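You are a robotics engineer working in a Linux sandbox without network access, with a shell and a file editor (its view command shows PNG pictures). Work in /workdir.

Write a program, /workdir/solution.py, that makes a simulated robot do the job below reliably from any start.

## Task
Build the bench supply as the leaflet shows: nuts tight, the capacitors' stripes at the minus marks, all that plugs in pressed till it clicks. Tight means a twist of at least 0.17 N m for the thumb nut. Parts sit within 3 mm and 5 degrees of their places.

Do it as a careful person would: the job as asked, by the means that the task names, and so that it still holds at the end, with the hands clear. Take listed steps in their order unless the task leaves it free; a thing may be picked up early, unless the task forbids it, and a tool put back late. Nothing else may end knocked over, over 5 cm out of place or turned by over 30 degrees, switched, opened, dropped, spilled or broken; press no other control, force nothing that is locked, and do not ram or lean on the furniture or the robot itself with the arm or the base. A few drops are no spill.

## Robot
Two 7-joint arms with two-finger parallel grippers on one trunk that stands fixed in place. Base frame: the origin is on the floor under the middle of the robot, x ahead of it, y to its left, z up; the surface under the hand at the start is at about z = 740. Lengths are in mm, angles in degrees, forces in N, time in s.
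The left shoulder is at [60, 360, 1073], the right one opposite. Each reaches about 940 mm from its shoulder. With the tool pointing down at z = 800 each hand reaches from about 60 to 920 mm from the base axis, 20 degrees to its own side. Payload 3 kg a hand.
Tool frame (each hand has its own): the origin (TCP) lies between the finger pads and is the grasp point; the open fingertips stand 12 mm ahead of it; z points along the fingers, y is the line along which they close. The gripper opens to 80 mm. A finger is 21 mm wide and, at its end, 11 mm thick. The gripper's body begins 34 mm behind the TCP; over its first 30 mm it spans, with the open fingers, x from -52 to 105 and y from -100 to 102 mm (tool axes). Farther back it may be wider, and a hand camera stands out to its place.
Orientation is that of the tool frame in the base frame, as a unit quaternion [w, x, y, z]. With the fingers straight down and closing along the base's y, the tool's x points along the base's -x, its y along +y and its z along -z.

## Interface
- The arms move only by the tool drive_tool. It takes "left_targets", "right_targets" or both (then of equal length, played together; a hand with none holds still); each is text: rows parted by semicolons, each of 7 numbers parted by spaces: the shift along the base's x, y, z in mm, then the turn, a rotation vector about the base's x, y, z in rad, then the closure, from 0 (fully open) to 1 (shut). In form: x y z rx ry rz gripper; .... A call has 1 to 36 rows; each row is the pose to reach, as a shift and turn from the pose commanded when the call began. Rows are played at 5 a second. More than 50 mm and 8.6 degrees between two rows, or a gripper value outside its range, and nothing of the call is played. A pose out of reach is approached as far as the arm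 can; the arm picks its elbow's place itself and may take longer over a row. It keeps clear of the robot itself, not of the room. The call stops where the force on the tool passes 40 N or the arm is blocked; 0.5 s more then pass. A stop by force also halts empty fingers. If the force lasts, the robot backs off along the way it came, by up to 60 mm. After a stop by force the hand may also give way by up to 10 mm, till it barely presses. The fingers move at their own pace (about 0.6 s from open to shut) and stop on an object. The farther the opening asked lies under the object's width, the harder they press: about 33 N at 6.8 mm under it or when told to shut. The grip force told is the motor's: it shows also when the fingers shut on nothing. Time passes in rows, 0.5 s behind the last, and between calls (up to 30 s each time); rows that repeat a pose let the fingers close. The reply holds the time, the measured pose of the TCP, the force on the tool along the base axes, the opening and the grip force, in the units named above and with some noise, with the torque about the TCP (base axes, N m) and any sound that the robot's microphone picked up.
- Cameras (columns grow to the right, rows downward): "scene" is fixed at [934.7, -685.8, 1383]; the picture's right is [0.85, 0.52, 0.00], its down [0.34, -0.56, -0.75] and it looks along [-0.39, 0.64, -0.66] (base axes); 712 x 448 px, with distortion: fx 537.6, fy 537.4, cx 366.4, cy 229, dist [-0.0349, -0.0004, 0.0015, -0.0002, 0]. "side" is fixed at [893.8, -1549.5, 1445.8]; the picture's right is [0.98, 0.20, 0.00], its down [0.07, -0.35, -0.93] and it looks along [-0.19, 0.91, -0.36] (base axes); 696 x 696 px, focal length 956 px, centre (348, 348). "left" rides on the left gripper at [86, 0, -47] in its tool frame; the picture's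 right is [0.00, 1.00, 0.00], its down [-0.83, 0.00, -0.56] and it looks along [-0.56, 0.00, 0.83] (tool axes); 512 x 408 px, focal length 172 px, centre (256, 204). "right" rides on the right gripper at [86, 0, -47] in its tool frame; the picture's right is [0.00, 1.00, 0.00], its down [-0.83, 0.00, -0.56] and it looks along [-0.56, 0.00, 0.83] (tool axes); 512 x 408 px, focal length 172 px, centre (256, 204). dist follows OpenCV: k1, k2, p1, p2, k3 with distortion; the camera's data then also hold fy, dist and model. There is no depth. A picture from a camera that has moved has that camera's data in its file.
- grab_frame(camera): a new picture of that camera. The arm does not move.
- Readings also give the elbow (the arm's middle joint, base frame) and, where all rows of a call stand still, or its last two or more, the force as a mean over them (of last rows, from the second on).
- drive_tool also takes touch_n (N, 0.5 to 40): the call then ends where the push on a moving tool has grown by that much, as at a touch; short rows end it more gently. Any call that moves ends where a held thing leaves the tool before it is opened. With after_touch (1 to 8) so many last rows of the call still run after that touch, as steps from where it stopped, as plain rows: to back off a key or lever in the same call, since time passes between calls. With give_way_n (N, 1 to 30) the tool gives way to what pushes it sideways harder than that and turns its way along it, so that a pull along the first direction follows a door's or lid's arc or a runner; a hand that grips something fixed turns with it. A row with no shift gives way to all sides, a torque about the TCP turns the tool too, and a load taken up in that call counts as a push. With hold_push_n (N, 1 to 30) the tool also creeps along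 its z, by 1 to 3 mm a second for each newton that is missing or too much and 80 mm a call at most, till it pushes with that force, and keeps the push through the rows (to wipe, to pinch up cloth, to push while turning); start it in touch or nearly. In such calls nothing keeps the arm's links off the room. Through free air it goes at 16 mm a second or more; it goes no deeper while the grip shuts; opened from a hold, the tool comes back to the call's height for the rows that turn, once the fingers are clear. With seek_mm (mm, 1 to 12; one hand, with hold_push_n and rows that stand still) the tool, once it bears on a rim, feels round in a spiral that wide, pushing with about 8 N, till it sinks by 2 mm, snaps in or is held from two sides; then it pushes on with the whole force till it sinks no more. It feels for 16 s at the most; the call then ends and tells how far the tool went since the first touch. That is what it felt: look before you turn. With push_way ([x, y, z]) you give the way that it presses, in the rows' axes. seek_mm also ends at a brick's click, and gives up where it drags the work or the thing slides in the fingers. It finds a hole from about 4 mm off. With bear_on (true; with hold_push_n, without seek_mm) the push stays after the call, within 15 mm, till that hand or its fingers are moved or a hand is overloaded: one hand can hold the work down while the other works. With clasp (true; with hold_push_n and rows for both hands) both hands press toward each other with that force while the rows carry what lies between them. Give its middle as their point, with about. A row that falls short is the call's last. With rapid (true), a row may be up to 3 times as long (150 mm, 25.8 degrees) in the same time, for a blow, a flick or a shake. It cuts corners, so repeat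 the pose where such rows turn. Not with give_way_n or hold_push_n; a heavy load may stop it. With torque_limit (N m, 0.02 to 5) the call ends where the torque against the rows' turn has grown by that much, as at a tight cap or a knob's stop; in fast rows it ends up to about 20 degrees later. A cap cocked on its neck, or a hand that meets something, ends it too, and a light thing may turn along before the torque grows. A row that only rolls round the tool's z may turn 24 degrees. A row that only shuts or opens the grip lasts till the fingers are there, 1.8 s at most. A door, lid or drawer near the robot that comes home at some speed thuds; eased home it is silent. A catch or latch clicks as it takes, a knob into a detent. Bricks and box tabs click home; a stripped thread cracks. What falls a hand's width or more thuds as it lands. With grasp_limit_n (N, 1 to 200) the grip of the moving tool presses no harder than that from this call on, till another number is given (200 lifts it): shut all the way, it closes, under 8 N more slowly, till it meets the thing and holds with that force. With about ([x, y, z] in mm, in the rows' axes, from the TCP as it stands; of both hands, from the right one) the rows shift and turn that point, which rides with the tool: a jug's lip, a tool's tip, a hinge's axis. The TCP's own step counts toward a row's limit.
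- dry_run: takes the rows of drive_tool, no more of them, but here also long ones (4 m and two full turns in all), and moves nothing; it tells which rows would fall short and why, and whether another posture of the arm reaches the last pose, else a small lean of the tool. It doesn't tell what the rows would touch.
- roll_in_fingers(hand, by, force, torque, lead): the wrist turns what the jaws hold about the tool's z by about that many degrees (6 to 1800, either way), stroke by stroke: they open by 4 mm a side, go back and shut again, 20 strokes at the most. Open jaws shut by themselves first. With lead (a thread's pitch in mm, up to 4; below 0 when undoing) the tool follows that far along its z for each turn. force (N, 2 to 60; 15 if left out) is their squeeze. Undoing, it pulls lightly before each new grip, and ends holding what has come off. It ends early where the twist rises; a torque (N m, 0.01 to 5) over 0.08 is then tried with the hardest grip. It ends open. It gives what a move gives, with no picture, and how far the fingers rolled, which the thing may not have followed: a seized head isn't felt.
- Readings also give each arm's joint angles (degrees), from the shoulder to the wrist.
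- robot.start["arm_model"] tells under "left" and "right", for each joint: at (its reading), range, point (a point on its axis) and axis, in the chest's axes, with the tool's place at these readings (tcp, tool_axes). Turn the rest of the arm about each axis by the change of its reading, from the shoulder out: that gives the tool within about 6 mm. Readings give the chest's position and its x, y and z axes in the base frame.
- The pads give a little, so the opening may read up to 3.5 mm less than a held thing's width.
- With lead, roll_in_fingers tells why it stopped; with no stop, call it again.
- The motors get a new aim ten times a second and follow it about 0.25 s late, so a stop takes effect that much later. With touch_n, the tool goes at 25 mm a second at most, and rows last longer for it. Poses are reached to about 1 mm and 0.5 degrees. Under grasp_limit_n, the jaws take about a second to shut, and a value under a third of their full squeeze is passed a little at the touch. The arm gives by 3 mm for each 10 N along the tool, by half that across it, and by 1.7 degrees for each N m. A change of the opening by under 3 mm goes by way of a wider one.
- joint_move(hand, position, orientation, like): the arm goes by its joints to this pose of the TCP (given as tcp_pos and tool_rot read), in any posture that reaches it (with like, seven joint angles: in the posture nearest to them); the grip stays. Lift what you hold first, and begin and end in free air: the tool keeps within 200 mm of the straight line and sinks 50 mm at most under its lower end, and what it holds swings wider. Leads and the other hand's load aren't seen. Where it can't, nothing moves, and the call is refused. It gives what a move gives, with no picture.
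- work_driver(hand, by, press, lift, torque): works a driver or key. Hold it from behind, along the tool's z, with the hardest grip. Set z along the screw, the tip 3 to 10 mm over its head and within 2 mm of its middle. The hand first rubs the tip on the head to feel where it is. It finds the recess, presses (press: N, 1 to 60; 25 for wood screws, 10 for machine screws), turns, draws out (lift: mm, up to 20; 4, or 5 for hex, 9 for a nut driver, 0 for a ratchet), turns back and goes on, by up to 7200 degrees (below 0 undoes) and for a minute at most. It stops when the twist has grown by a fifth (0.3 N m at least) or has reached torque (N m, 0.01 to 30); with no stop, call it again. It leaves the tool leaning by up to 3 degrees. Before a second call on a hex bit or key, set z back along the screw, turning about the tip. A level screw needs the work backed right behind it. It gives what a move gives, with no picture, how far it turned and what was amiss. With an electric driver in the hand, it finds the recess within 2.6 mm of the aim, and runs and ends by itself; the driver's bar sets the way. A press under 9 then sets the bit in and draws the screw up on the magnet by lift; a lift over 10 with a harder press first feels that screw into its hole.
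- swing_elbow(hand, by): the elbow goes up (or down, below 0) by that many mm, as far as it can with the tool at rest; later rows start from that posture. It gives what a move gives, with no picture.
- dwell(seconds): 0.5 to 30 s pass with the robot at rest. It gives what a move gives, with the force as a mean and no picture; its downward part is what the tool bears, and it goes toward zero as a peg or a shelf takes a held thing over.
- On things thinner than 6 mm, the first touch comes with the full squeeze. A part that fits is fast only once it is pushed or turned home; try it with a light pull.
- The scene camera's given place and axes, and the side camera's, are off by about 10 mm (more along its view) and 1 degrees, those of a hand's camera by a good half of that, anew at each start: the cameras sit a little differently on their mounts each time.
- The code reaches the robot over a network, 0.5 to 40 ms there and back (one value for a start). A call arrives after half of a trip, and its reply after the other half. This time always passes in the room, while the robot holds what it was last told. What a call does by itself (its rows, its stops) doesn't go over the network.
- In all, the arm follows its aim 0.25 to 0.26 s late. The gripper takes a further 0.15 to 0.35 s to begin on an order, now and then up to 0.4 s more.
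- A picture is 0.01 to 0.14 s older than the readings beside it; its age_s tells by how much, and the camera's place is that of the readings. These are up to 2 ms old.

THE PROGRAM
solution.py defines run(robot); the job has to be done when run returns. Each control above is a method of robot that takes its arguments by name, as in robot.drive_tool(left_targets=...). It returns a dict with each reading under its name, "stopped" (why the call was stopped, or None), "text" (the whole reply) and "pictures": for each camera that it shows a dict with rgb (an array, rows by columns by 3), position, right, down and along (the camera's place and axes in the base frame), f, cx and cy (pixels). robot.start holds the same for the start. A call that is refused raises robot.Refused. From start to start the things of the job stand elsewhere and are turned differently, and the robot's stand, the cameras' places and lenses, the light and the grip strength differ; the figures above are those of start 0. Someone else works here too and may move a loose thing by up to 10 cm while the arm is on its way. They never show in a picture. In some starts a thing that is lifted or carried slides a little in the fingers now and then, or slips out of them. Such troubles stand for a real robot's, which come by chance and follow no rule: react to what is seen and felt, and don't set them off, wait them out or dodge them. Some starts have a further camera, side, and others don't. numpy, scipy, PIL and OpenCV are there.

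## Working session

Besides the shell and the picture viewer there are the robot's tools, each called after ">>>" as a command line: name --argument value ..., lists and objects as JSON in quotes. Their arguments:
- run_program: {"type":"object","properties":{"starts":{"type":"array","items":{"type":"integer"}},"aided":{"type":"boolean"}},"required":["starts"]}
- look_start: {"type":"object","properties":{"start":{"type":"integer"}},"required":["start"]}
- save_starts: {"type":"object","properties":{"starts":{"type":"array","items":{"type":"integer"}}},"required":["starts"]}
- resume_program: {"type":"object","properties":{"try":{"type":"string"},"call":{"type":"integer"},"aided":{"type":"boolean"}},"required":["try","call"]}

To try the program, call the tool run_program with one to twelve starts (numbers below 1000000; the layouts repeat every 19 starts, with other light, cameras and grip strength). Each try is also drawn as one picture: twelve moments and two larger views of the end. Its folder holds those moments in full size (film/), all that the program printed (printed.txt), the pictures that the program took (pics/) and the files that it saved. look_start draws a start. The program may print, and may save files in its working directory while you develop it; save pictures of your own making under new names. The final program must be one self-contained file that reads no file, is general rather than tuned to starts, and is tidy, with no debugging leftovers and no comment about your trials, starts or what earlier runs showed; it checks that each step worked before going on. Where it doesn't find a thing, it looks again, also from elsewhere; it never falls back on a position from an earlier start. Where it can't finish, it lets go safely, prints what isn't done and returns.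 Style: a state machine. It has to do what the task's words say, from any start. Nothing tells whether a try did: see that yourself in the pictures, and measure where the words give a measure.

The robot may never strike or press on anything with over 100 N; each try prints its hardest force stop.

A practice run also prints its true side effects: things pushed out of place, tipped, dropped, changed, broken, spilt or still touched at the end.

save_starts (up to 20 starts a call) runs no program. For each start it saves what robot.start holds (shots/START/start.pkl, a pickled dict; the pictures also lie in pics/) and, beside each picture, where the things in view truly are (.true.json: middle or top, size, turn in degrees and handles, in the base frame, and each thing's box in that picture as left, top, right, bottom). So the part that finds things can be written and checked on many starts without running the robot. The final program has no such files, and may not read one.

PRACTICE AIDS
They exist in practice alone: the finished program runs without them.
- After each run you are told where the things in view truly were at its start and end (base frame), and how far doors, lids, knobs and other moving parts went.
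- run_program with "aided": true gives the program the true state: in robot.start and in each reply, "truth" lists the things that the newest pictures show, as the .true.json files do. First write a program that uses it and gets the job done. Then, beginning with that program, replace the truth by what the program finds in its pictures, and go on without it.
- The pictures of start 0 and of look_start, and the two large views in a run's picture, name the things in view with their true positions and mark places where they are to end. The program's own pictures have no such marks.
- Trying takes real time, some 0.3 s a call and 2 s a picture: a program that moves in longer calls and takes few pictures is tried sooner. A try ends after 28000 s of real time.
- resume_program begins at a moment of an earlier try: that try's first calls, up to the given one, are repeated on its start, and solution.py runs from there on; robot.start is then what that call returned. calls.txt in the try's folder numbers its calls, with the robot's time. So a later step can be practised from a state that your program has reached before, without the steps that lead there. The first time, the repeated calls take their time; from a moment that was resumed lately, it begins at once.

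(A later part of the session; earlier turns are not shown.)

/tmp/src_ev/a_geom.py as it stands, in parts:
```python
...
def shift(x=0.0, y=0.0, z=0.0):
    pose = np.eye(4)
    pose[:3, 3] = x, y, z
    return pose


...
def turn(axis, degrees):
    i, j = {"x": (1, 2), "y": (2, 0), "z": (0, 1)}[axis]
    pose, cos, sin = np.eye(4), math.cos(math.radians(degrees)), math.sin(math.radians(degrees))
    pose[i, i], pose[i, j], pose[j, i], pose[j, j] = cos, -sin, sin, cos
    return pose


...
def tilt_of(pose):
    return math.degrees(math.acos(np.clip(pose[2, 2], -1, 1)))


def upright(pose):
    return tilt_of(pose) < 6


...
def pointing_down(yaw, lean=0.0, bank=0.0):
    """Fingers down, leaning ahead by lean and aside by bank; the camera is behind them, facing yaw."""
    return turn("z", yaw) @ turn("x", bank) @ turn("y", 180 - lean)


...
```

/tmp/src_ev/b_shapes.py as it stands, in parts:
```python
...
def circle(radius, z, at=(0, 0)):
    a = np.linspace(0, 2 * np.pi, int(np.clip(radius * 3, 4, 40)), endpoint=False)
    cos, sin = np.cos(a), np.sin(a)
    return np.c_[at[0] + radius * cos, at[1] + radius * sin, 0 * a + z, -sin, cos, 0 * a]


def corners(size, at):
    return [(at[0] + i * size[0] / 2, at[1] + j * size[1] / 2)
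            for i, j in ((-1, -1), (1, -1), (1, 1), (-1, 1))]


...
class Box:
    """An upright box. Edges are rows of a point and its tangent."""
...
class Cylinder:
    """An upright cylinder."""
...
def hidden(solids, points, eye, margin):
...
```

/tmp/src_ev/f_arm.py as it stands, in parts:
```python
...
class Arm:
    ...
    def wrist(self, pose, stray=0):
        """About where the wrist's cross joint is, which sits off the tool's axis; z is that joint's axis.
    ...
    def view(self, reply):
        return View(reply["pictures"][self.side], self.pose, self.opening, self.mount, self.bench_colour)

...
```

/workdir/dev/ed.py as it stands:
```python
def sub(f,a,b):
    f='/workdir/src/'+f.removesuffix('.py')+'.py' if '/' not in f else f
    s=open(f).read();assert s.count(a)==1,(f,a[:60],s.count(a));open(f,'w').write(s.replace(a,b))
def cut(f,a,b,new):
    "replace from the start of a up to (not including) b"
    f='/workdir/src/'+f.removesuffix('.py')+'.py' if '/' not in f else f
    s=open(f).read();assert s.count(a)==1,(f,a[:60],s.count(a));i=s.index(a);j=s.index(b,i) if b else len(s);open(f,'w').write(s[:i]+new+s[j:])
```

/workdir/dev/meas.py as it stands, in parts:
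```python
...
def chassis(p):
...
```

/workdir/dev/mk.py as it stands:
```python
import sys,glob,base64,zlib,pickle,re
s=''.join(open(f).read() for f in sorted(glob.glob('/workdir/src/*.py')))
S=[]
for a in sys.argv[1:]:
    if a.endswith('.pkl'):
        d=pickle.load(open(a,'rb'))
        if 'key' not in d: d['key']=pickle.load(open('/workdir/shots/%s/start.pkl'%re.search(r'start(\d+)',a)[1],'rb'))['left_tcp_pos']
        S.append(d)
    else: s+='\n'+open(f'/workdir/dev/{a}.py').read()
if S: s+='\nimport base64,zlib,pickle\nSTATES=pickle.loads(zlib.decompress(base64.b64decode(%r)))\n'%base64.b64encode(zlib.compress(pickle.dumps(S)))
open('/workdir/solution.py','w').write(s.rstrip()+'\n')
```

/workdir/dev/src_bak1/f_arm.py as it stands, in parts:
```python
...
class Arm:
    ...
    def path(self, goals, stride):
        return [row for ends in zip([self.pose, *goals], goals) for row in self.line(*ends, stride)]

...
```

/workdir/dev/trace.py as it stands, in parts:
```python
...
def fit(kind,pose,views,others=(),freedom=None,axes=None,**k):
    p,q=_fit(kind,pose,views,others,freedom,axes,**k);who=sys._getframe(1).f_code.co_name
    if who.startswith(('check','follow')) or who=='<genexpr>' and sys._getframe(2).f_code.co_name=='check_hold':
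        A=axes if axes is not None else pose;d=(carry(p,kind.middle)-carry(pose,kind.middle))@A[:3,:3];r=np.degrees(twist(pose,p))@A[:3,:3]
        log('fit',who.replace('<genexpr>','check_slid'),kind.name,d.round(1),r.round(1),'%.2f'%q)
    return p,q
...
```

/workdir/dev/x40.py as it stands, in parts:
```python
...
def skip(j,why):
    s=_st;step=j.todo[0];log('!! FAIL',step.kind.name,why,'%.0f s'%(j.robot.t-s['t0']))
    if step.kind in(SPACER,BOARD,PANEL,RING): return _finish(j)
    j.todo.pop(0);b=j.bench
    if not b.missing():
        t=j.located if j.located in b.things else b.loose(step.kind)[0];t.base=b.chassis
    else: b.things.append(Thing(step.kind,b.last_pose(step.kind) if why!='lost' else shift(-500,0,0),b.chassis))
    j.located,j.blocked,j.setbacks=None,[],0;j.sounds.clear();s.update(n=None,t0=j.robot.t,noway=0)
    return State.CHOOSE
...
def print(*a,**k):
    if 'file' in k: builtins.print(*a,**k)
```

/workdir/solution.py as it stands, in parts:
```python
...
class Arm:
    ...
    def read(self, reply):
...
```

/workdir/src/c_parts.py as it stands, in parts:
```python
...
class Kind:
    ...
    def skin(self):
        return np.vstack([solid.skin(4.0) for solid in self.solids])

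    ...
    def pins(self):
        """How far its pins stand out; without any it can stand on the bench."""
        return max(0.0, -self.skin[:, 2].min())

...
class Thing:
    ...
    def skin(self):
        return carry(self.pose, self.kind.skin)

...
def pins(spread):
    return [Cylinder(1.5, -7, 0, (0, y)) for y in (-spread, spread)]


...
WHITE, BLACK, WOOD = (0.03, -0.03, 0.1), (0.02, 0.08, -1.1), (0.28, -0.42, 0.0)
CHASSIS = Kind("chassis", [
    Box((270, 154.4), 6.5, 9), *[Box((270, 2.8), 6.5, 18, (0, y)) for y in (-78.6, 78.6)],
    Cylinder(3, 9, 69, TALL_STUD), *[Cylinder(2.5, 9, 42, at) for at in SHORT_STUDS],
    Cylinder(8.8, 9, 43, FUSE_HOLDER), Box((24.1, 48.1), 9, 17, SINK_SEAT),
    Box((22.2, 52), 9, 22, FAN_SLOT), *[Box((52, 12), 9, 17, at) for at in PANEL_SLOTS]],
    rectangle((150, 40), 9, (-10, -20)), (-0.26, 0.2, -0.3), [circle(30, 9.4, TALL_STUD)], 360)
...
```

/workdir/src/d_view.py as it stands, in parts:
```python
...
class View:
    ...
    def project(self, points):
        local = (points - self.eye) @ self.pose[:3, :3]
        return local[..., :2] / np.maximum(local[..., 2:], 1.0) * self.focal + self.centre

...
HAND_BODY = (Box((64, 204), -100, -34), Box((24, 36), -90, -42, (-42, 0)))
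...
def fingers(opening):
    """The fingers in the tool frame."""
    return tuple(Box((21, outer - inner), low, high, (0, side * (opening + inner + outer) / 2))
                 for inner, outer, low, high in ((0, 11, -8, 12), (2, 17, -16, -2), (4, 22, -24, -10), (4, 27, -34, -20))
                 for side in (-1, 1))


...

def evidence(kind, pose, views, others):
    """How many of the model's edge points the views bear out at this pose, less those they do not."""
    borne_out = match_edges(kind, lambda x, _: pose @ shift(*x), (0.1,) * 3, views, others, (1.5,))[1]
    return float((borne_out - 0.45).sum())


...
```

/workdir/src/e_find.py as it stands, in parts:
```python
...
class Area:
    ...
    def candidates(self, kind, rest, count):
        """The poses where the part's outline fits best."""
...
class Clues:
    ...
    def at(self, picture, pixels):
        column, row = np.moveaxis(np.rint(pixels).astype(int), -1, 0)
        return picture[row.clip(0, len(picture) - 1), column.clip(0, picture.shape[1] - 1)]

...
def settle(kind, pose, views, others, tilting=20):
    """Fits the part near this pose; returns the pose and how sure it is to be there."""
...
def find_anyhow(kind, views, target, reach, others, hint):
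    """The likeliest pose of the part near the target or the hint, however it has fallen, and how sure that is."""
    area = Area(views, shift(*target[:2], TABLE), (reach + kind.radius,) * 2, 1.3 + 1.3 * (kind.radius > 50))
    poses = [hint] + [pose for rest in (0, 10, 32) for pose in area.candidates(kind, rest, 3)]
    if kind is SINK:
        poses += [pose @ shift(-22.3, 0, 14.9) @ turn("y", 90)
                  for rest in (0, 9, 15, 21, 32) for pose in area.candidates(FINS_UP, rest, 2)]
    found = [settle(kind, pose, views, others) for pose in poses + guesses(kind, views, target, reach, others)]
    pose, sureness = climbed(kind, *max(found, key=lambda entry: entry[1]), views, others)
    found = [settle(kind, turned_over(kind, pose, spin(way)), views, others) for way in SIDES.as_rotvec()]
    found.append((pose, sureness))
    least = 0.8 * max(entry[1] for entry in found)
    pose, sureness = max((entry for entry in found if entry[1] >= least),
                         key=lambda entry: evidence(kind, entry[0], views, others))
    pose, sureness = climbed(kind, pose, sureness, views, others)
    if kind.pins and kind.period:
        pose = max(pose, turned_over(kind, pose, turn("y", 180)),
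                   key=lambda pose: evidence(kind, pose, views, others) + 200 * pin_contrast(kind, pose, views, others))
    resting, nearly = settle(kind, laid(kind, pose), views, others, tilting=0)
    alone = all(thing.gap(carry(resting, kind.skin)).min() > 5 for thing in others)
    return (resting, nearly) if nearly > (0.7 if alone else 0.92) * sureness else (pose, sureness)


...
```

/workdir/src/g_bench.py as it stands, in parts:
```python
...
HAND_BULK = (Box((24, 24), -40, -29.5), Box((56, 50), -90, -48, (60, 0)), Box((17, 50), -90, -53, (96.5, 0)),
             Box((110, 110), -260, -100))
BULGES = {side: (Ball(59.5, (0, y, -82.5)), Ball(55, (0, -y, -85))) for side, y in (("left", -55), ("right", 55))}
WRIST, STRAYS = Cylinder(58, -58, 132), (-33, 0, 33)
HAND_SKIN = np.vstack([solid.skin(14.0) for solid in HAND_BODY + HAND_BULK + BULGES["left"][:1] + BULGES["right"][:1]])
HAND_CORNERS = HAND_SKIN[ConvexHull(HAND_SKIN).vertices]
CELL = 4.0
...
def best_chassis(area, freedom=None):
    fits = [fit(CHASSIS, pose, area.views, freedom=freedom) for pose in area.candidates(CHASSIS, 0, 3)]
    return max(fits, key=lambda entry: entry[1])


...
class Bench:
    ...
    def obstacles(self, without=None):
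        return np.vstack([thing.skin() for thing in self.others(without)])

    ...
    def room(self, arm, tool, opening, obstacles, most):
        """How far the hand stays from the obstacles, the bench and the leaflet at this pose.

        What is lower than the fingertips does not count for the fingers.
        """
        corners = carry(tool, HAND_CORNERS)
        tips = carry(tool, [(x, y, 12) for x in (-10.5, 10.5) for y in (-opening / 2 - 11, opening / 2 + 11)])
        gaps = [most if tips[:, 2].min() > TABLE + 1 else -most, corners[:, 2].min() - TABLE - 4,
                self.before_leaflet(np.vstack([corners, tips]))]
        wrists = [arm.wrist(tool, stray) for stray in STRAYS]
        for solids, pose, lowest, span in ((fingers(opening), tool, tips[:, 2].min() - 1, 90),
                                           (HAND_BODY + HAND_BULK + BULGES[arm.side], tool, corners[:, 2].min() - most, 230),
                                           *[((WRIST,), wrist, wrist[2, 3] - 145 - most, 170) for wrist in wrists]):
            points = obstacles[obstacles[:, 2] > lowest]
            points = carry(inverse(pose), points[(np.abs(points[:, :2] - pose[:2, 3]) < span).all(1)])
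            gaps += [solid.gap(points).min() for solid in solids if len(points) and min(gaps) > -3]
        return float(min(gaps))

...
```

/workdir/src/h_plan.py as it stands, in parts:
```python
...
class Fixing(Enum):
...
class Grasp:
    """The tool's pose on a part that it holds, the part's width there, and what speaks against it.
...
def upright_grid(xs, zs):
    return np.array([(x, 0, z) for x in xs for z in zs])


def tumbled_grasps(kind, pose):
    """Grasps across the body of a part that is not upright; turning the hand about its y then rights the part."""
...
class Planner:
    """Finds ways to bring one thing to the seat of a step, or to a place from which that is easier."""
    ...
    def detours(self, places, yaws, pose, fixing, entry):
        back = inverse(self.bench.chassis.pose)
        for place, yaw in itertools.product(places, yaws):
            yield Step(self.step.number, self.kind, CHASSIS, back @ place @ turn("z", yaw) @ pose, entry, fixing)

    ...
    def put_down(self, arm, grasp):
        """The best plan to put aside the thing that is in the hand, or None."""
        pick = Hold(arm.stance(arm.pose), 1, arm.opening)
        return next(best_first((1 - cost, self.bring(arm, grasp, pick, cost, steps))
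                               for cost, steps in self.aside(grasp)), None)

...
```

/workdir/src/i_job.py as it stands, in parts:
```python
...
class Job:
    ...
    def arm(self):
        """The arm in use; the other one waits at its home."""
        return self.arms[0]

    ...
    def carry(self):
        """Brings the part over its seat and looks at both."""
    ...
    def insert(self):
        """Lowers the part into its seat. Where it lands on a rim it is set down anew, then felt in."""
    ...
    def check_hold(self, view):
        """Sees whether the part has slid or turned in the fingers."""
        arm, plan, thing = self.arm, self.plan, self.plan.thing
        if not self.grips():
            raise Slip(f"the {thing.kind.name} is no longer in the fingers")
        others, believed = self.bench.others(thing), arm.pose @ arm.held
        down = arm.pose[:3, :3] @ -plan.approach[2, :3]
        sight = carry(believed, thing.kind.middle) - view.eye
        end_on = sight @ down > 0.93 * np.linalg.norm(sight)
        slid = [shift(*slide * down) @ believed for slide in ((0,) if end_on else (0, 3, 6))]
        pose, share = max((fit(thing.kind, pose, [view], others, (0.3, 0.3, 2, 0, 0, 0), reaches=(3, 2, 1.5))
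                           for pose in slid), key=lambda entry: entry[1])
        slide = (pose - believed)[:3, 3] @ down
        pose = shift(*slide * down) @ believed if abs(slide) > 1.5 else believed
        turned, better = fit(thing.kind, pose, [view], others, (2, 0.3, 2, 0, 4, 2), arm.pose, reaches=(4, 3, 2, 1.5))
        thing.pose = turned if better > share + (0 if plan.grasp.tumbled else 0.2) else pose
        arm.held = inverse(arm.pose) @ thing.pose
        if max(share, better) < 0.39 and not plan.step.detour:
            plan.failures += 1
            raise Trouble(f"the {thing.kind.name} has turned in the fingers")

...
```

View /workdir/dev/a.png

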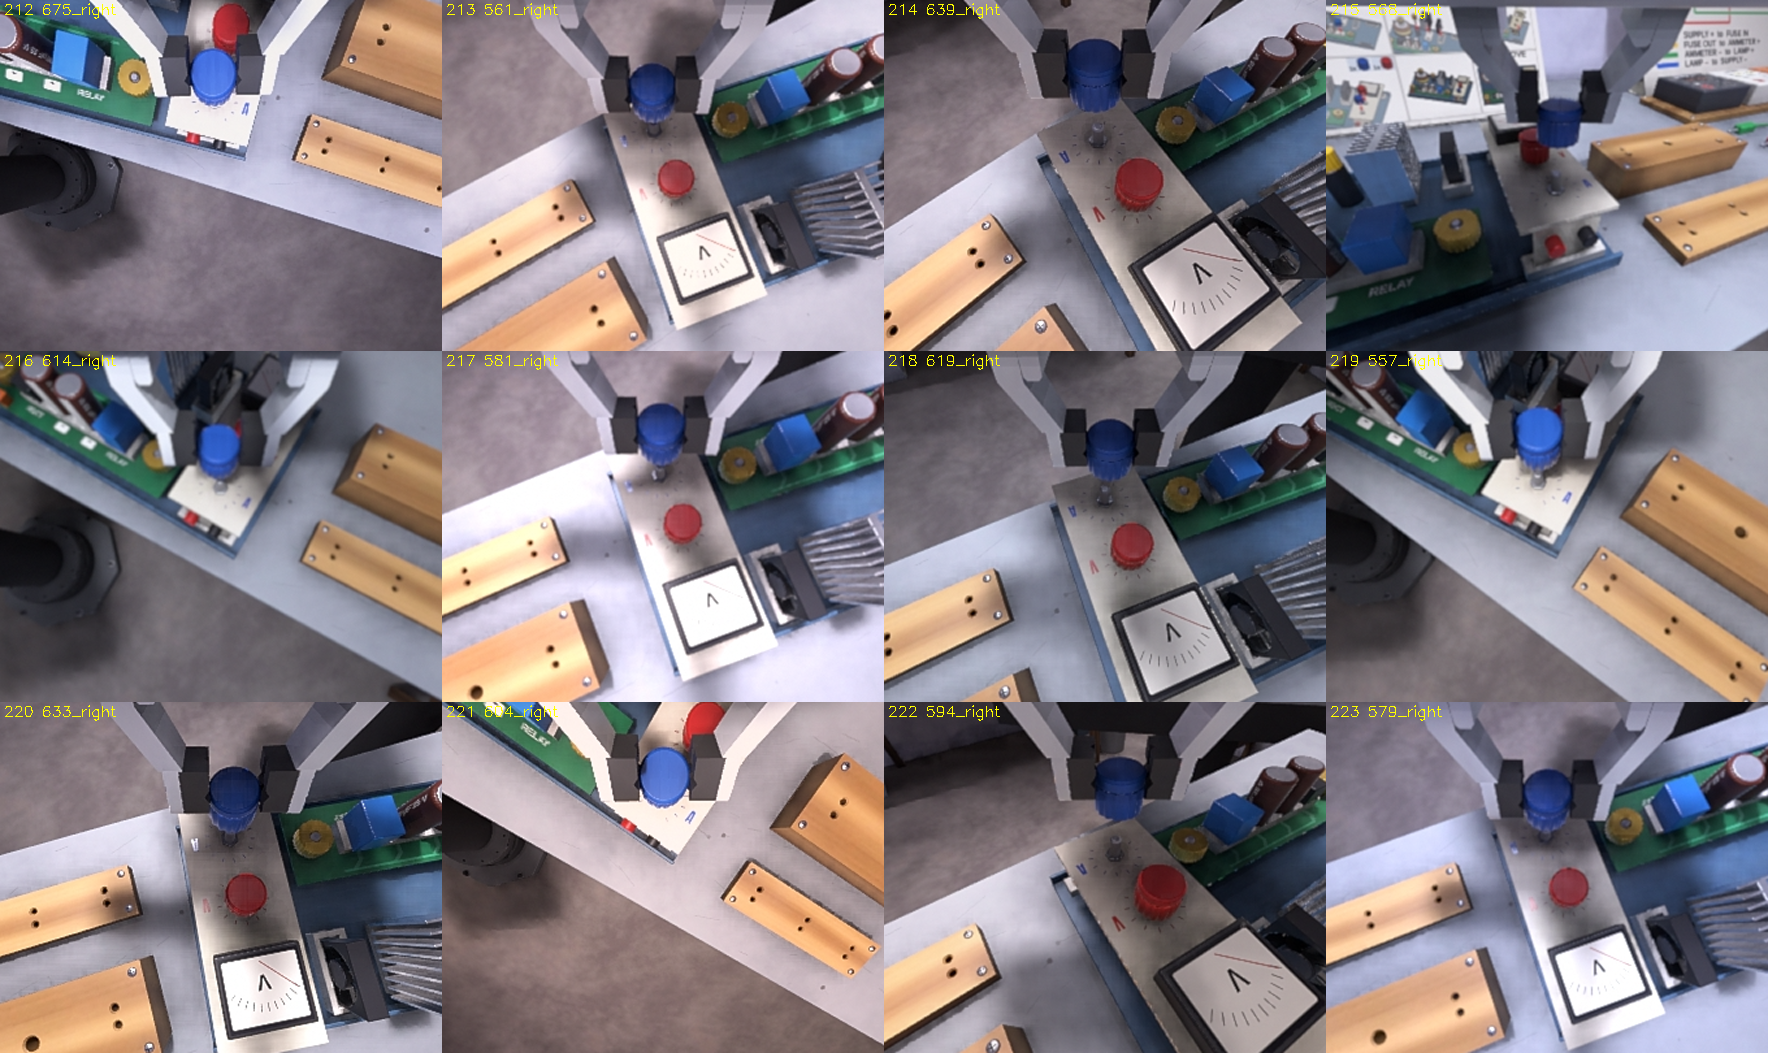

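```bash
cd /workdir; grep -l crack runs/03[45]_*/log.txt; python3 dev/mk.py; cat > dev/lint.py <<'E'
import ast,re,collections
s=open('/workdir/solution.py').read();t=ast.parse(s)
words=collections.Counter(n.id if isinstance(n,ast.Name) else n.attr for n in ast.walk(t) if isinstance(n,(ast.Name,ast.Attribute)) and isinstance(n.ctx,ast.Load))
for n in ast.walk(t):
    if isinstance(n,(ast.FunctionDef,ast.ClassDef)) and not words[n.name] and not n.name.startswith('__'): print('unused def',n.name)
    if isinstance(n,(ast.Name,ast.Attribute)) and isinstance(n.ctx,ast.Store):
        w=n.id if isinstance(n,ast.Name) else n.attr
        if not words[w] and w!='_': print('unused name',w,n.lineno)
    if isinstance(n,ast.alias) and not words[(n.asname or n.name)]: print('unused import',n.name)
    if isinstance(n,ast.FunctionDef):
        loads={m.id for m in ast.walk(n) if isinstance(m,ast.Name) and isinstance(m.ctx,ast.Load)}
        for a in [a.arg for a in n.args.args]+[m.id for m in ast.walk(n) if isinstance(m,ast.Name) and isinstance(m.ctx,ast.Store)]:
            if a not in loads and a not in('self','_'): print('unused local',n.name,a)
L=s.split('\n')
for i,l in enumerate(L):
    if len(l)>120: print('long',i+1,len(l))
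    if l.startswith('# ---') and (L[i-1] or L[i-2] or not L[i-3]): print('spacing',i+1)
print(len(L))
E
python3 dev/lint.py; cat src/b_shapes.py
```

```text
unused local edges eye
unused local sections first_yaw
unused def survey
unused def choose
unused def locate
unused def fasten
unused def release
unused def check
unused def mend
unused def recover
unused def let_go
unused def finish
long 231 125
long 368 126
long 374 121
long 464 121
long 701 121
long 727 121
long 826 125
long 906 121
spacing 918
spacing 1106
long 1270 125
long 1294 121
long 1309 122
long 1423 124
long 1467 124
long 1468 127
long 1485 122
long 1489 130
long 1573 123
long 1604 122
long 2001 124
2221
# ---------------------------------------------------------------- shapes

def segment(start, end, spacing=3.0):
    start, end = np.array(start, float), np.array(end, float)
    length = np.linalg.norm(end - start)
    count = int(np.clip(length / spacing, 3, 16))
    along = (np.arange(count)[:, None] + 1) / (count + 1)
    return np.hstack([start + (end - start) * along, np.tile((end - start) / length, (count, 1))])


def circle(radius, z, at=(0, 0)):
    a = np.linspace(0, 2 * np.pi, int(np.clip(radius * 3, 4, 40)), endpoint=False)
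    cos, sin = np.cos(a), np.sin(a)
    return np.c_[at[0] + radius * cos, at[1] + radius * sin, 0 * a + z, -sin, cos, 0 * a]


def corners(size, at):
    return [(at[0] + i * size[0] / 2, at[1] + j * size[1] / 2)
            for i, j in ((-1, -1), (1, -1), (1, 1), (-1, 1))]


def rectangle(size, z, at=(0, 0)):
    c = corners(size, at)
    return np.vstack([segment((*c[i - 1], z), (*c[i], z)) for i in range(4)])


class Box:
    """An upright box. Edges are rows of a point and its tangent."""

    def __init__(self, size, low, high, at=(0, 0), drawn=True):
        self.size, self.low, self.high, self.at, self.drawn = size, low, high, at, drawn
        self.middle = np.array([*at, (low + high) / 2])
        self.half = np.array([*size, high - low]) / 2
        self.lines = np.vstack([rectangle(size, low, at), rectangle(size, high, at)]
                               + [segment((*c, low), (*c, high)) for c in corners(size, at)
                                  if high - low > 5])

    def edges(self, eye):
        return self.lines

    def hides(self, points, rays, margin):
        near = (self.middle - self.half - margin - points) / rays
        far = (self.middle + self.half + margin - points) / rays
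        return np.maximum(np.minimum(near, far).max(1), 0) < np.minimum(np.maximum(near, far).min(1), 1)

    def gap(self, points):
        out = np.abs(points - self.middle) - self.half
        return np.linalg.norm(np.maximum(out, 0), axis=1) + np.minimum(out.max(1), 0)

    def skin(self, spacing):
        axes = [np.linspace(-h, h, math.ceil(2 * h / spacing) + 1) for h in self.half]
        grid = np.stack(np.meshgrid(*axes), -1).reshape(-1, 3)
        return self.middle + grid[(np.abs(grid) > self.half - 1e-6).any(1)]

    def sections(self, first_yaw):
        """The yaws at which fingers can shut on it, with the length of the face they meet and its width."""
        return [(yaw, *(self.size[::-1] if yaw % 180 else self.size)) for yaw in range(0, 360, 90)]


class Cylinder:
    """An upright cylinder."""

    def __init__(self, radius, low, high, at=(0, 0), drawn=True):
        self.radius, self.low, self.high, self.at, self.drawn = radius, low, high, at, drawn
        self.lines = np.vstack([circle(radius, low, at), circle(radius, high, at)])

    def edges(self, eye):
        way = eye[:2] - self.at
        if self.high - self.low < 5 or np.hypot(*way) <= self.radius:
            return self.lines
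        bearing, spread = math.atan2(way[1], way[0]), math.acos(self.radius / np.hypot(*way))
        sides = [self.at + self.radius * np.array([math.cos(a), math.sin(a)])
                 for a in (bearing - spread, bearing + spread)]
        return np.vstack([self.lines] + [segment((*s, self.low), (*s, self.high), 2) for s in sides])

    def hides(self, points, rays, margin):
        flat = points[:, :2] - self.at
        a, b = (rays[:, :2] ** 2).sum(1), (flat * rays[:, :2]).sum(1)
        square = b * b - a * ((flat ** 2).sum(1) - (self.radius + margin) ** 2)
        root = np.sqrt(np.maximum(square, 0))
        low = (self.low - margin - points[:, 2]) / rays[:, 2]
        high = (self.high + margin - points[:, 2]) / rays[:, 2]
        enter = np.maximum(np.maximum((-b - root) / a, np.minimum(low, high)), 0)
        return (square > 0) & (enter < np.minimum(np.minimum((root - b) / a, np.maximum(low, high)), 1))

    def gap(self, points):
        out = np.c_[np.linalg.norm(points[:, :2] - self.at, axis=1) - self.radius,
                    np.maximum(self.low - points[:, 2], points[:, 2] - self.high)]
        return np.linalg.norm(np.maximum(out, 0), axis=1) + np.minimum(out.max(1), 0)

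    def skin(self, spacing):
        heights = np.linspace(self.low, self.high, math.ceil((self.high - self.low) / spacing) + 1)
        return np.vstack([circle(self.radius, z, self.at)[:, :3] for z in heights])

    def sections(self, first_yaw):
        return [(first_yaw + yaw, 0, 2 * self.radius) for yaw in range(0, 360, 20)]


class Ball:
    def __init__(self, radius, middle):
        self.radius, self.middle = radius, np.array(middle, float)

    def gap(self, points):
        return np.linalg.norm(points - self.middle, axis=1) - self.radius

    def skin(self, spacing):
        angles = np.linspace(0, np.pi, math.ceil(np.pi * self.radius / spacing) + 1)
        return self.middle + np.vstack([circle(self.radius * math.sin(a), self.radius * math.cos(a))[:, :3] for a in angles])


def hidden(solids, points, eye, margin):
    rays = eye - points
    rays[np.abs(rays) < 1e-6] = 1e-6
    out = np.zeros(len(points), bool)
    for solid in solids:
        out |= solid.hides(points, rays, margin)
    return out
```

```bash
cd /workdir; awk 'length>120 {print FILENAME":"FNR": "$0}' src/*.py
```

```text
src/b_shapes.py:108:         return self.middle + np.vstack([circle(self.radius * math.sin(a), self.radius * math.cos(a))[:, :3] for a in angles])
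src/c_parts.py:126: DISC = Kind("clamp disc", [Cylinder(21.8, 0, 2), Cylinder(8.7, 2, 12)], circle(16, 2), WHITE, [circle(4, 11.7), circle(4, 0)])
src/c_parts.py:132: RECTIFIER = Kind("rectifier", [Box((19.6, 21.4), 0.3, 13.7), *pins(5)], circle(7, 13.7), BLACK, [circle(2.6, 13.7)], 180)
src/d_view.py:67:                  for inner, outer, low, high in ((0, 11, -8, 12), (2, 17, -16, -2), (4, 22, -24, -10), (4, 27, -34, -20))
src/e_find.py:106:                       for yaw in ((0, 180) if kind.period == 360 else (0,)) for aside in ((0, -3, 3) if large else (0,))]
src/e_find.py:132:         return self.at(cv2.GaussianBlur(self.coat, (0, 0), size / 3) * np.minimum(busy, 0.2), self.view.project(middles))
src/e_find.py:231:         step, better = max((settle(kind, pose @ shift(*way * axis), views, others) for axis in np.eye(3) for way in (-6, 6)),
src/e_find.py:311:     frames = [thing.pose @ middle @ turn("x", flip) @ turn("z", roll) for flip in (0, 180) for roll in range(0, 360, 20)]
src/g_bench.py:167:                                            (HAND_BODY + HAND_BULK + BULGES[arm.side], tool, corners[:, 2].min() - most, 230),
src/g_bench.py:191:             points = np.vstack([carry(row, body)] + [carry(arm.wrist(row, stray), WRIST.skin(30.0)) for stray in STRAYS])
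src/g_bench.py:206:         grid = carry(self.chassis.pose, [(x, y, 0) for x in range(-600, 700, spacing) for y in range(-240, 400, spacing)])
src/h_plan.py:99:     replace(grasp, pose=grasp.pose @ shift(z=-5)) for grasp in from_above(3, 20.2, range(0, 360, 5), leans=FLAT, cost=0.12)]
src/h_plan.py:143:         face = upright_grid(np.linspace(-length / 2, length / 2, 1 + int(length / 4)), np.linspace(body.low, body.high, 12))
src/h_plan.py:144:         places = upright_grid(np.arange(-length / 2 - 20, length / 2 + 20, 1.5), np.arange(body.low - 20, body.high + 20, 1.5))
src/h_plan.py:161:                     yield Grasp(turn("z", yaw) @ shift(*places[best]) @ pointing_down(0, lean), width, cost, tumbled=True)
src/h_plan.py:165:     tumbled = [replace(grasp, flip=flip) for flip in kind.flips if not upright(pose) and tilt_of(pose @ flip) < tilt_of(pose) + 20
src/h_plan.py:249:         """Entries for best_first, from the thing at this pose. ends gives groups of steps, and their cost, for a grasp."""
src/h_plan.py:280:             yield 0.003 * abs(own_lean), self.detours(self.free_holes, yaws, shift(z=rise), Fixing.RACK, kind.pins - rise)
src/i_job.py:293:             aside = not plan.step.detour and Planner(self.bench, self.arms, plan.thing, plan.step).put_down(arm, plan.grasp)
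```

```bash
cd /workdir; cat > /tmp/x.py <<'E'
import sys;sys.path.insert(0,'/workdir/dev')
from ed import *
sub('b_shapes','''        return self.middle + np.vstack([circle(self.radius * math.sin(a), self.radius * math.cos(a))[:, :3] for a in angles])''','''        rings = [circle(self.radius * math.sin(a), self.radius * math.cos(a)) for a in angles]
        return self.middle + np.vstack(rings)[:, :3]''')
sub('b_shapes','''class Ball:
''','''class Ball:
    """A ball, for the round parts of the hand."""

''')
sub('b_shapes','''def hidden(solids, points, eye, margin):
''','''def hidden(solids, points, eye, margin):
    """Which points the solids, grown by the margin, hide from the eye."""
''')
sub('c_parts','''Cylinder(8.7, 2, 12)], circle(16, 2), WHITE,''','''Cylinder(8.7, 2, 12)],
            circle(16, 2), WHITE,''')
sub('c_parts','''*pins(5)], circle(7, 13.7), BLACK,''','''*pins(5)],
                 circle(7, 13.7), BLACK,''')
sub('d_view','''    return tuple(Box((21, outer - inner), low, high, (0, side * (opening + inner + outer) / 2))
                 for inner, outer, low, high in ((0, 11, -8, 12), (2, 17, -16, -2), (4, 22, -24, -10), (4, 27, -34, -20))
                 for side in (-1, 1))''','''    pieces = (0, 11, -8, 12), (2, 17, -16, -2), (4, 22, -24, -10), (4, 27, -34, -20)
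    return tuple(Box((21, outer - inner), low, high, (0, side * (opening + inner + outer) / 2))
                 for inner, outer, low, high in pieces for side in (-1, 1))''')
sub('e_find','''if kind.period == 360 else (0,)) for aside''','''if kind.period == 360 else (0,))
                      for aside''')
sub('e_find','''        return self.at(cv2.GaussianBlur(self.coat, (0, 0), size / 3) * np.minimum(busy, 0.2), self.view.project(middles))''','''        coat = cv2.GaussianBlur(self.coat, (0, 0), size / 3)
        return self.at(coat * np.minimum(busy, 0.2), self.view.project(middles))''')
sub('e_find','''        step, better = max((settle(kind, pose @ shift(*way * axis), views, others) for axis in np.eye(3) for way in (-6, 6)),
                           key=lambda entry: entry[1])''','''        step, better = surest(settle(kind, pose @ shift(*way * axis), views, others)
                              for axis in np.eye(3) for way in (-6, 6))''')
sub('e_find','''*max(found, key=lambda entry: entry[1]), views''','''*surest(found), views''')
sub('d_view','''def evidence(''','''def surest(fits):
    """Of several pairs of a pose and how well it fits, the best."""
    return max(fits, key=lambda entry: entry[1])


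def evidence(''')
sub('g_bench','''    fits = [fit(CHASSIS, pose, area.views, freedom=freedom) for pose in area.candidates(CHASSIS, 0, 3)]
    return max(fits, key=lambda entry: entry[1])''','''    return surest([fit(CHASSIS, pose, area.views, freedom=freedom) for pose in area.candidates(CHASSIS, 0, 3)])''')
sub('i_job','''        pose, share = max((fit(thing.kind, pose, [view], others, (0.3, 0.3, 2, 0, 0, 0), reaches=(3, 2, 1.5))
                           for pose in slid), key=lambda entry: entry[1])''','''        pose, share = surest(fit(thing.kind, pose, [view], others, (0.3, 0.3, 2, 0, 0, 0), reaches=(3, 2, 1.5))
                             for pose in slid)''')
sub('e_find','''    frames = [thing.pose @ middle @ turn("x", flip) @ turn("z", roll) for flip in (0, 180) for roll''','''    frames = [thing.pose @ middle @ turn("x", flip) @ turn("z", roll)
              for flip in (0, 180) for roll''')
cut('g_bench','''        wrists = [arm.wrist(tool, stray) for stray in STRAYS]''','''            points = obstacles[obstacles''','''        wrists = [arm.wrist(tool, stray) for stray in STRAYS]
        pieces = [(fingers(opening), tool, tips[:, 2].min() - 1, 90),
                  (HAND_BODY + HAND_BULK + BULGES[arm.side], tool, corners[:, 2].min() - most, 230),
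                  *[((WRIST,), wrist, wrist[2, 3] - 145 - most, 170) for wrist in wrists]]
        for solids, pose, lowest, span in pieces:
''')
sub('g_bench','''            points = np.vstack([carry(row, body)] + [carry(arm.wrist(row, stray), WRIST.skin(30.0)) for stray in STRAYS])''','''            points = np.vstack([carry(row, body)] + [carry(arm.wrist(row, stray), WRIST_SKIN) for stray in STRAYS])''')
sub('g_bench','''HAND_CORNERS = HAND''','''WRIST_SKIN = WRIST.skin(30.0)
HAND_CORNERS = HAND''')
sub('g_bench','''        grid = carry(self.chassis.pose, [(x, y, 0) for x in range(-600, 700, spacing) for y in range(-240, 400, spacing)])''','''        spots = itertools.product(range(-600, 700, spacing), range(-240, 400, spacing), [0])
        grid = carry(self.chassis.pose, list(spots))''')
sub('h_plan','''    replace(grasp, pose=grasp.pose @ shift(z=-5)) for grasp in''','''    replace(grasp, pose=grasp.pose @ shift(z=-5))
    for grasp in''')
sub('h_plan','''        face = upright_grid(np.linspace(-length / 2, length / 2, 1 + int(length / 4)), np.linspace(body.low, body.high, 12))
        places = upright_grid(np.arange(-length / 2 - 20, length / 2 + 20, 1.5), np.arange(body.low - 20, body.high + 20, 1.5))''','''        half = length / 2
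        face = upright_grid(np.linspace(-half, half, 1 + int(length / 4)), np.linspace(body.low, body.high, 12))
        places = upright_grid(np.arange(-half - 20, half + 20, 1.5), np.arange(body.low - 20, body.high + 20, 1.5))''')
sub('h_plan','''                    yield Grasp(turn("z", yaw) @ shift(*places[best]) @ pointing_down(0, lean), width, cost, tumbled=True)''','''                    tool = turn("z", yaw) @ shift(*places[best]) @ pointing_down(0, lean)
                    yield Grasp(tool, width, cost, tumbled=True)''')
sub('h_plan','''    tumbled = [replace(grasp, flip=flip) for flip in kind.flips if not upright(pose) and tilt_of(pose @ flip) < tilt_of(pose) + 20
               for grasp in tumbled_grasps(kind, pose @ flip)]''','''    flips = [flip for flip in kind.flips if not upright(pose) and tilt_of(pose @ flip) < tilt_of(pose) + 20]
    tumbled = [replace(grasp, flip=flip) for flip in flips for grasp in tumbled_grasps(kind, pose @ flip)]''')
sub('h_plan','''"""Entries for best_first, from the thing at this pose. ends gives groups of steps, and their cost, for a grasp."""''','''"""Entries for best_first with the thing at this pose. For a grasp, ends gives costs and groups of steps."""''')
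sub('h_plan','''            yield 0.003 * abs(own_lean), self.detours(self.free_holes, yaws, shift(z=rise), Fixing.RACK, kind.pins - rise)''','''            steps = self.detours(self.free_holes, yaws, shift(z=rise), Fixing.RACK, kind.pins - rise)
            yield 0.003 * abs(own_lean), steps''')
sub('i_job','''            aside = not plan.step.detour and Planner(self.bench, self.arms, plan.thing, plan.step).put_down(arm, plan.grasp)''','''            planner = Planner(self.bench, self.arms, plan.thing, plan.step)
            aside = not plan.step.detour and planner.put_down(arm, plan.grasp)''')
import glob
for f in glob.glob('/workdir/src/*.py'):
    s=open(f).read().strip('\n');open(f,'w').write(s+'\n\n\n')
E
python3 /tmp/x.py; python3 dev/mk.py; python3 dev/lint.py | grep -v "unused def"; grep -n "<genexpr>" dev/trace.py | cut -c1-150; OMP_NUM_THREADS=1 python3 dev/d3.py dev/st/3.pkl | cut -c1-400; cat dev/dl2.sh; bash dev/dl2.sh runs/033_start* | cut -c1-160 | grep -E "OK|FAIL" | awk '{print $2}' | sort | uniq -c
```

```text
unused local edges eye
unused local sections first_yaw
2242
34:    if who.startswith(('check','follow')) or who=='<genexpr>' and sys._getframe(2).f_code.co_name=='check_hold':
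36:        log('fit',who.replace('<genexpr>','check_slid'),kind.name,d.round(1),r.round(1),'%.2f'%q)
3 12s spac l0.97; spac l0.98; tran l0.03; boar l0.96; clam l0.99; thum l0.99; thum l0.98; thum l0.97; capa r0.93; capa r0.63/-24; rela r0.98; rect r0.98; fuse r0.91/-10; heat r0.97; fan r0.92/-10w41; pane r0.97w56; mete r0.82/17; red  r0.79/-24; blue r-0.12/-43
#!/bin/bash
W=165 dev/dl.sh "$@" | sed -e 's/ ease [^ ]*//; s/ open [^ ]* cost [^ ]*//; s/ bank -\?0 / /; s/ could not be taken as it lay//' | awk '/^  plan/{sub(/ \[.*/,"")} /^  any/{sub(/ \[[^|]*\| yaw [^ ]*/,"")} /^!! DROP/{if(b)printf "%s",b; b=$0"\n";n=0;next} /^!! OK/{ if($NF<=2) print $0; else printf "%s%s\n",b,$0; b="";next} /^!! FAIL/{printf "%s%s\n",b,$0;b="";next} /^==/{if(b)printf "%s",b;b="";print;next} {b=b $0 "\n"} END{printf "%s",b}'
      5 FAIL
     37 OK
```

```bash
cd /workdir; sed -i "s/sys._getframe(2).f_code.co_name=='check_hold'/sys._getframe(3).f_code.co_name=='check_hold'/" dev/trace.py; sed -i 's/^    j.located,j.blocked,j.setbacks=None,\[\],0;j.sounds.clear()/    j.located,j.blocked,j.setbacks=None,[],0;j.sounds.clear()/' dev/x40.py; cp -r src dev/src_bak12; python3 dev/mk.py hook trace x41 x40; python3 -c "import ast;ast.parse(open('solution.py').read())"
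```

```text
(no output)
```

>>> run_program --starts '[224,225,226,227]'

```text
start 224: the program ran to its end; ended at 3041 s after 1376 calls; force stops 0; side effects: none; picture: runs/036_start224/film.png
truly, at the start (base frame, mm): supply chassis middle [607.0, -68.0, 774.0], turned -51.0 degrees; ring transformer middle [355.0, 105.0, 755.0], turned -56.0 degrees; clamp disc middle [439.0, 24.0, 746.0], turned -52.0 degrees; board spacer middle [407.0, 62.0, 747.0], turned -25.0 degrees; board spacer middle [517.0, 145.0, 747.0], turned -21.0 degrees; regulator board middle [576.0, 187.0, 757.0], turned -45.0 degrees; cooling fan middle [882.0, -304.0, 760.0], turned -59.0 degrees; thumb nut middle [433.0, 161.0, 748.0], turned -66.0 degrees; thumb nut middle [457.0, 103.0, 748.0], turned -47.0 degrees; thumb nut middle [502.0, 75.0, 748.0], turned -61.0 degrees; smoothing capacitor middle [732.0, -286.0, 765.0], turned -45.0 degrees; smoothing capacitor middle [770.0, -325.0, 765.0], turned -45.0 degrees; square rectifier middle [694.0, -248.0, 755.0], turned -45.0 degrees; cube relay middle [750.0, -192.0, 780.0], turned -45.0 degrees; fuse carrier middle [786.0, -228.0, 765.0], turned -45.0 degrees; heat sink middle [824.0, -265.0, 791.0], turned -45.0 degrees
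truly, at the end (base frame, mm): supply chassis middle [605.0, -69.0, 774.0], turned -52.0 degrees; ring transformer middle [582.0, 32.0, 765.0], turned -58.0 degrees; clamp disc middle [582.0, 33.0, 786.0], turned -54.0 degrees; board spacer middle [597.0, -129.0, 756.0], turned -27.0 degrees; board spacer middle [500.0, -3.0, 756.0], turned -21.0 degrees; regulator board middle [548.0, -66.0, 768.0], turned -52.0 degrees; cooling fan middle [666.0, -76.0, 769.0], turned 128.0 degrees; thumb nut middle [597.0, -129.0, 779.0], turned -32.0 degrees; thumb nut middle [499.0, -3.0, 779.0], turned -49.0 degrees; thumb nut middle [582.0, 33.0, 806.0], turned -59.0 degrees; smoothing capacitor middle [540.0, -53.0, 787.0], turned -52.0 degrees; smoothing capacitor middle [557.0, -77.0, 787.0], turned -52.0 degrees; square rectifier middle [521.0, -30.0, 777.0], turned -54.0 degrees; cube relay middle [575.0, -100.0, 781.0], turned -52.0 degrees; fuse carrier middle [615.0, -8.0, 776.0], turned 176.0 degrees; heat sink middle [639.0, -39.0, 776.0], turned -53.0 degrees

start 225: the program ran to its end; ended at 2620 s after 1167 calls; force stops 2, the hardest at 40 N; side effects: psu bridge on the floor; picture: runs/036_start225/film.png
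truly, at the start (base frame, mm): supply chassis middle [595.0, -74.0, 774.0], turned -44.0 degrees; ring transformer middle [357.0, 98.0, 755.0], turned -31.0 degrees; clamp disc middle [422.0, 17.0, 746.0], turned -40.0 degrees; board spacer middle [443.0, 70.0, 747.0], turned -47.0 degrees; board spacer middle [502.0, 167.0, 747.0], turned -31.0 degrees; regulator board middle [576.0, 187.0, 757.0], turned -45.0 degrees; cooling fan middle [888.0, -169.0, 760.0], turned -13.0 degrees; thumb nut middle [408.0, 149.0, 748.0], turned -26.0 degrees; thumb nut middle [541.0, 116.0, 748.0], turned -28.0 degrees; thumb nut middle [493.0, 65.0, 748.0], turned -33.0 degrees; smoothing capacitor middle [732.0, -286.0, 765.0], turned -45.0 degrees; smoothing capacitor middle [770.0, -325.0, 765.0], turned -45.0 degrees; square rectifier middle [694.0, -248.0, 755.0], turned -45.0 degrees; cube relay middle [750.0, -192.0, 780.0], turned -45.0 degrees; fuse carrier middle [786.0, -228.0, 765.0], turned -45.0 degrees; heat sink middle [824.0, -265.0, 791.0], turned -45.0 degrees
truly, at the end (base frame, mm): supply chassis middle [595.0, -75.0, 774.0], turned -44.0 degrees; ring transformer middle [558.0, 23.0, 765.0], turned 8.0 degrees; clamp disc middle [558.0, 23.0, 786.0], turned -45.0 degrees; board spacer middle [481.0, -23.0, 756.0], turned -47.0 degrees; board spacer middle [597.0, -135.0, 756.0], turned -30.0 degrees; regulator board middle [539.0, -80.0, 768.0], turned -44.0 degrees; cooling fan middle [657.0, -72.0, 769.0], turned 135.0 degrees; thumb nut middle [558.0, 23.0, 806.0], turned -12.0 degrees; thumb nut middle [481.0, -24.0, 779.0], turned -10.0 degrees; thumb nut middle [596.0, -136.0, 779.0], turned -25.0 degrees; smoothing capacitor middle [529.0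, -69.0, 787.0], turned -44.0 degrees; smoothing capacitor middle [618.0, -156.0, 766.0], turned -27.0 degrees; square rectifier middle [296.0, 217.0, 11.0], turned -118.0 degrees; cube relay middle [571.0, -110.0, 781.0], turned -44.0 degrees; fuse carrier middle [412.0, 51.0, 760.0], turned 158.0 degrees; heat sink middle [624.0, -40.0, 776.0], turned -44.0 degrees

start 226: the program ran to its end; ended at 2388 s after 1047 calls; force stops 0; side effects: none; picture: runs/036_start226/film.png
truly, at the start (base frame, mm): supply chassis middle [586.0, -77.0, 774.0], turned -46.0 degrees; ring transformer middle [350.0, 97.0, 755.0], turned -41.0 degrees; clamp disc middle [413.0, 32.0, 746.0], turned -53.0 degrees; board spacer middle [437.0, 195.0, 747.0], turned -36.0 degrees; board spacer middle [463.0, 172.0, 747.0], turned -50.0 degrees; regulator board middle [576.0, 187.0, 757.0], turned -45.0 degrees; cooling fan middle [940.0, -211.0, 760.0], turned -48.0 degrees; thumb nut middle [408.0, 164.0, 748.0], turned -13.0 degrees; thumb nut middle [443.0, 136.0, 748.0], turned -41.0 degrees; thumb nut middle [484.0, 79.0, 748.0], turned -48.0 degrees; smoothing capacitor middle [732.0, -286.0, 765.0], turned -45.0 degrees; smoothing capacitor middle [770.0, -325.0, 765.0], turned -45.0 degrees; square rectifier middle [694.0, -248.0, 755.0], turned -45.0 degrees; cube relay middle [750.0, -192.0, 780.0], turned -45.0 degrees; fuse carrier middle [786.0, -228.0, 765.0], turned -45.0 degrees; heat sink middle [824.0, -265.0, 791.0], turned -45.0 degrees
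truly, at the end (base frame, mm): supply chassis middle [585.0, -78.0, 774.0], turned -46.0 degrees; ring transformer middle [551.0, 22.0, 765.0], turned -41.0 degrees; clamp disc middle [551.0, 21.0, 786.0], turned -96.0 degrees; board spacer middle [585.0, -138.0, 756.0], turned -35.0 degrees; board spacer middle [473.0, -22.0, 756.0], turned -71.0 degrees; regulator board middle [528.0, -80.0, 768.0], turned -46.0 degrees; cooling fan middle [647.0, -77.0, 769.0], turned -46.0 degrees; thumb nut middle [551.0, 21.0, 806.0], turned -13.0 degrees; thumb nut middle [584.0, -138.0, 779.0], turned -40.0 degrees; thumb nut middle [473.0, -23.0, 779.0], turned -47.0 degrees; smoothing capacitor middle [518.0, -69.0, 787.0], turned -46.0 degrees; smoothing capacitor middle [538.0, -90.0, 787.0], turned -46.0 degrees; square rectifier middle [497.0, -48.0, 777.0], turned -47.0 degrees; cube relay middle [559.0, -112.0, 781.0], turned -46.0 degrees; fuse carrier middle [589.0, -16.0, 776.0], turned -144.0 degrees; heat sink middle [616.0, -44.0, 776.0], turned -47.0 degrees

start 227: the program ran to its end; ended at 3195 s after 1401 calls; force stops 0; side effects: none; picture: runs/036_start227/film.png
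truly, at the start (base frame, mm): supply chassis middle [601.0, -49.0, 774.0], turned -47.0 degrees; ring transformer middle [353.0, 69.0, 755.0], turned -49.0 degrees; clamp disc middle [422.0, 35.0, 746.0], turned -40.0 degrees; board spacer middle [473.0, 188.0, 747.0], turned -58.0 degrees; board spacer middle [450.0, 155.0, 747.0], turned -61.0 degrees; regulator board middle [576.0, 187.0, 757.0], turned -45.0 degrees; cooling fan middle [918.0, -134.0, 760.0], turned -38.0 degrees; thumb nut middle [391.0, 162.0, 748.0], turned -39.0 degrees; thumb nut middle [409.0, 103.0, 748.0], turned -35.0 degrees; thumb nut middle [492.0, 95.0, 748.0], turned -24.0 degrees; smoothing capacitor middle [732.0, -286.0, 765.0], turned -45.0 degrees; smoothing capacitor middle [770.0, -325.0, 765.0], turned -45.0 degrees; square rectifier middle [694.0, -248.0, 755.0], turned -45.0 degrees; cube relay middle [750.0, -192.0, 780.0], turned -45.0 degrees; fuse carrier middle [786.0, -228.0, 765.0], turned -45.0 degrees; heat sink middle [824.0, -265.0, 791.0], turned -45.0 degrees
truly, at the end (base frame, mm): supply chassis middle [601.0, -48.0, 774.0], turned -47.0 degrees; ring transformer middle [568.0, 51.0, 765.0], turned -49.0 degrees; clamp disc middle [569.0, 51.0, 786.0], turned -37.0 degrees; board spacer middle [600.0, -109.0, 756.0], turned -58.0 degrees; board spacer middle [490.0, 8.0, 756.0], turned -60.0 degrees; regulator board middle [544.0, -51.0, 768.0], turned -47.0 degrees; cooling fan middle [664.0, -49.0, 769.0], turned -47.0 degrees; thumb nut middle [568.0, 51.0, 806.0], turned -22.0 degrees; thumb nut middle [599.0, -109.0, 779.0], turned -30.0 degrees; thumb nut middle [490.0, 8.0, 779.0], turned -22.0 degrees; smoothing capacitor middle [534.0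, -39.0, 787.0], turned -47.0 degrees; smoothing capacitor middle [554.0, -61.0, 787.0], turned -47.0 degrees; square rectifier middle [513.0, -18.0, 777.0], turned -48.0 degrees; cube relay middle [574.0, -83.0, 781.0], turned -47.0 degrees; fuse carrier middle [778.0, -214.0, 780.0], turned 33.0 degrees; heat sink middle [898.0, -73.0, 765.0], turned -39.0 degrees
```

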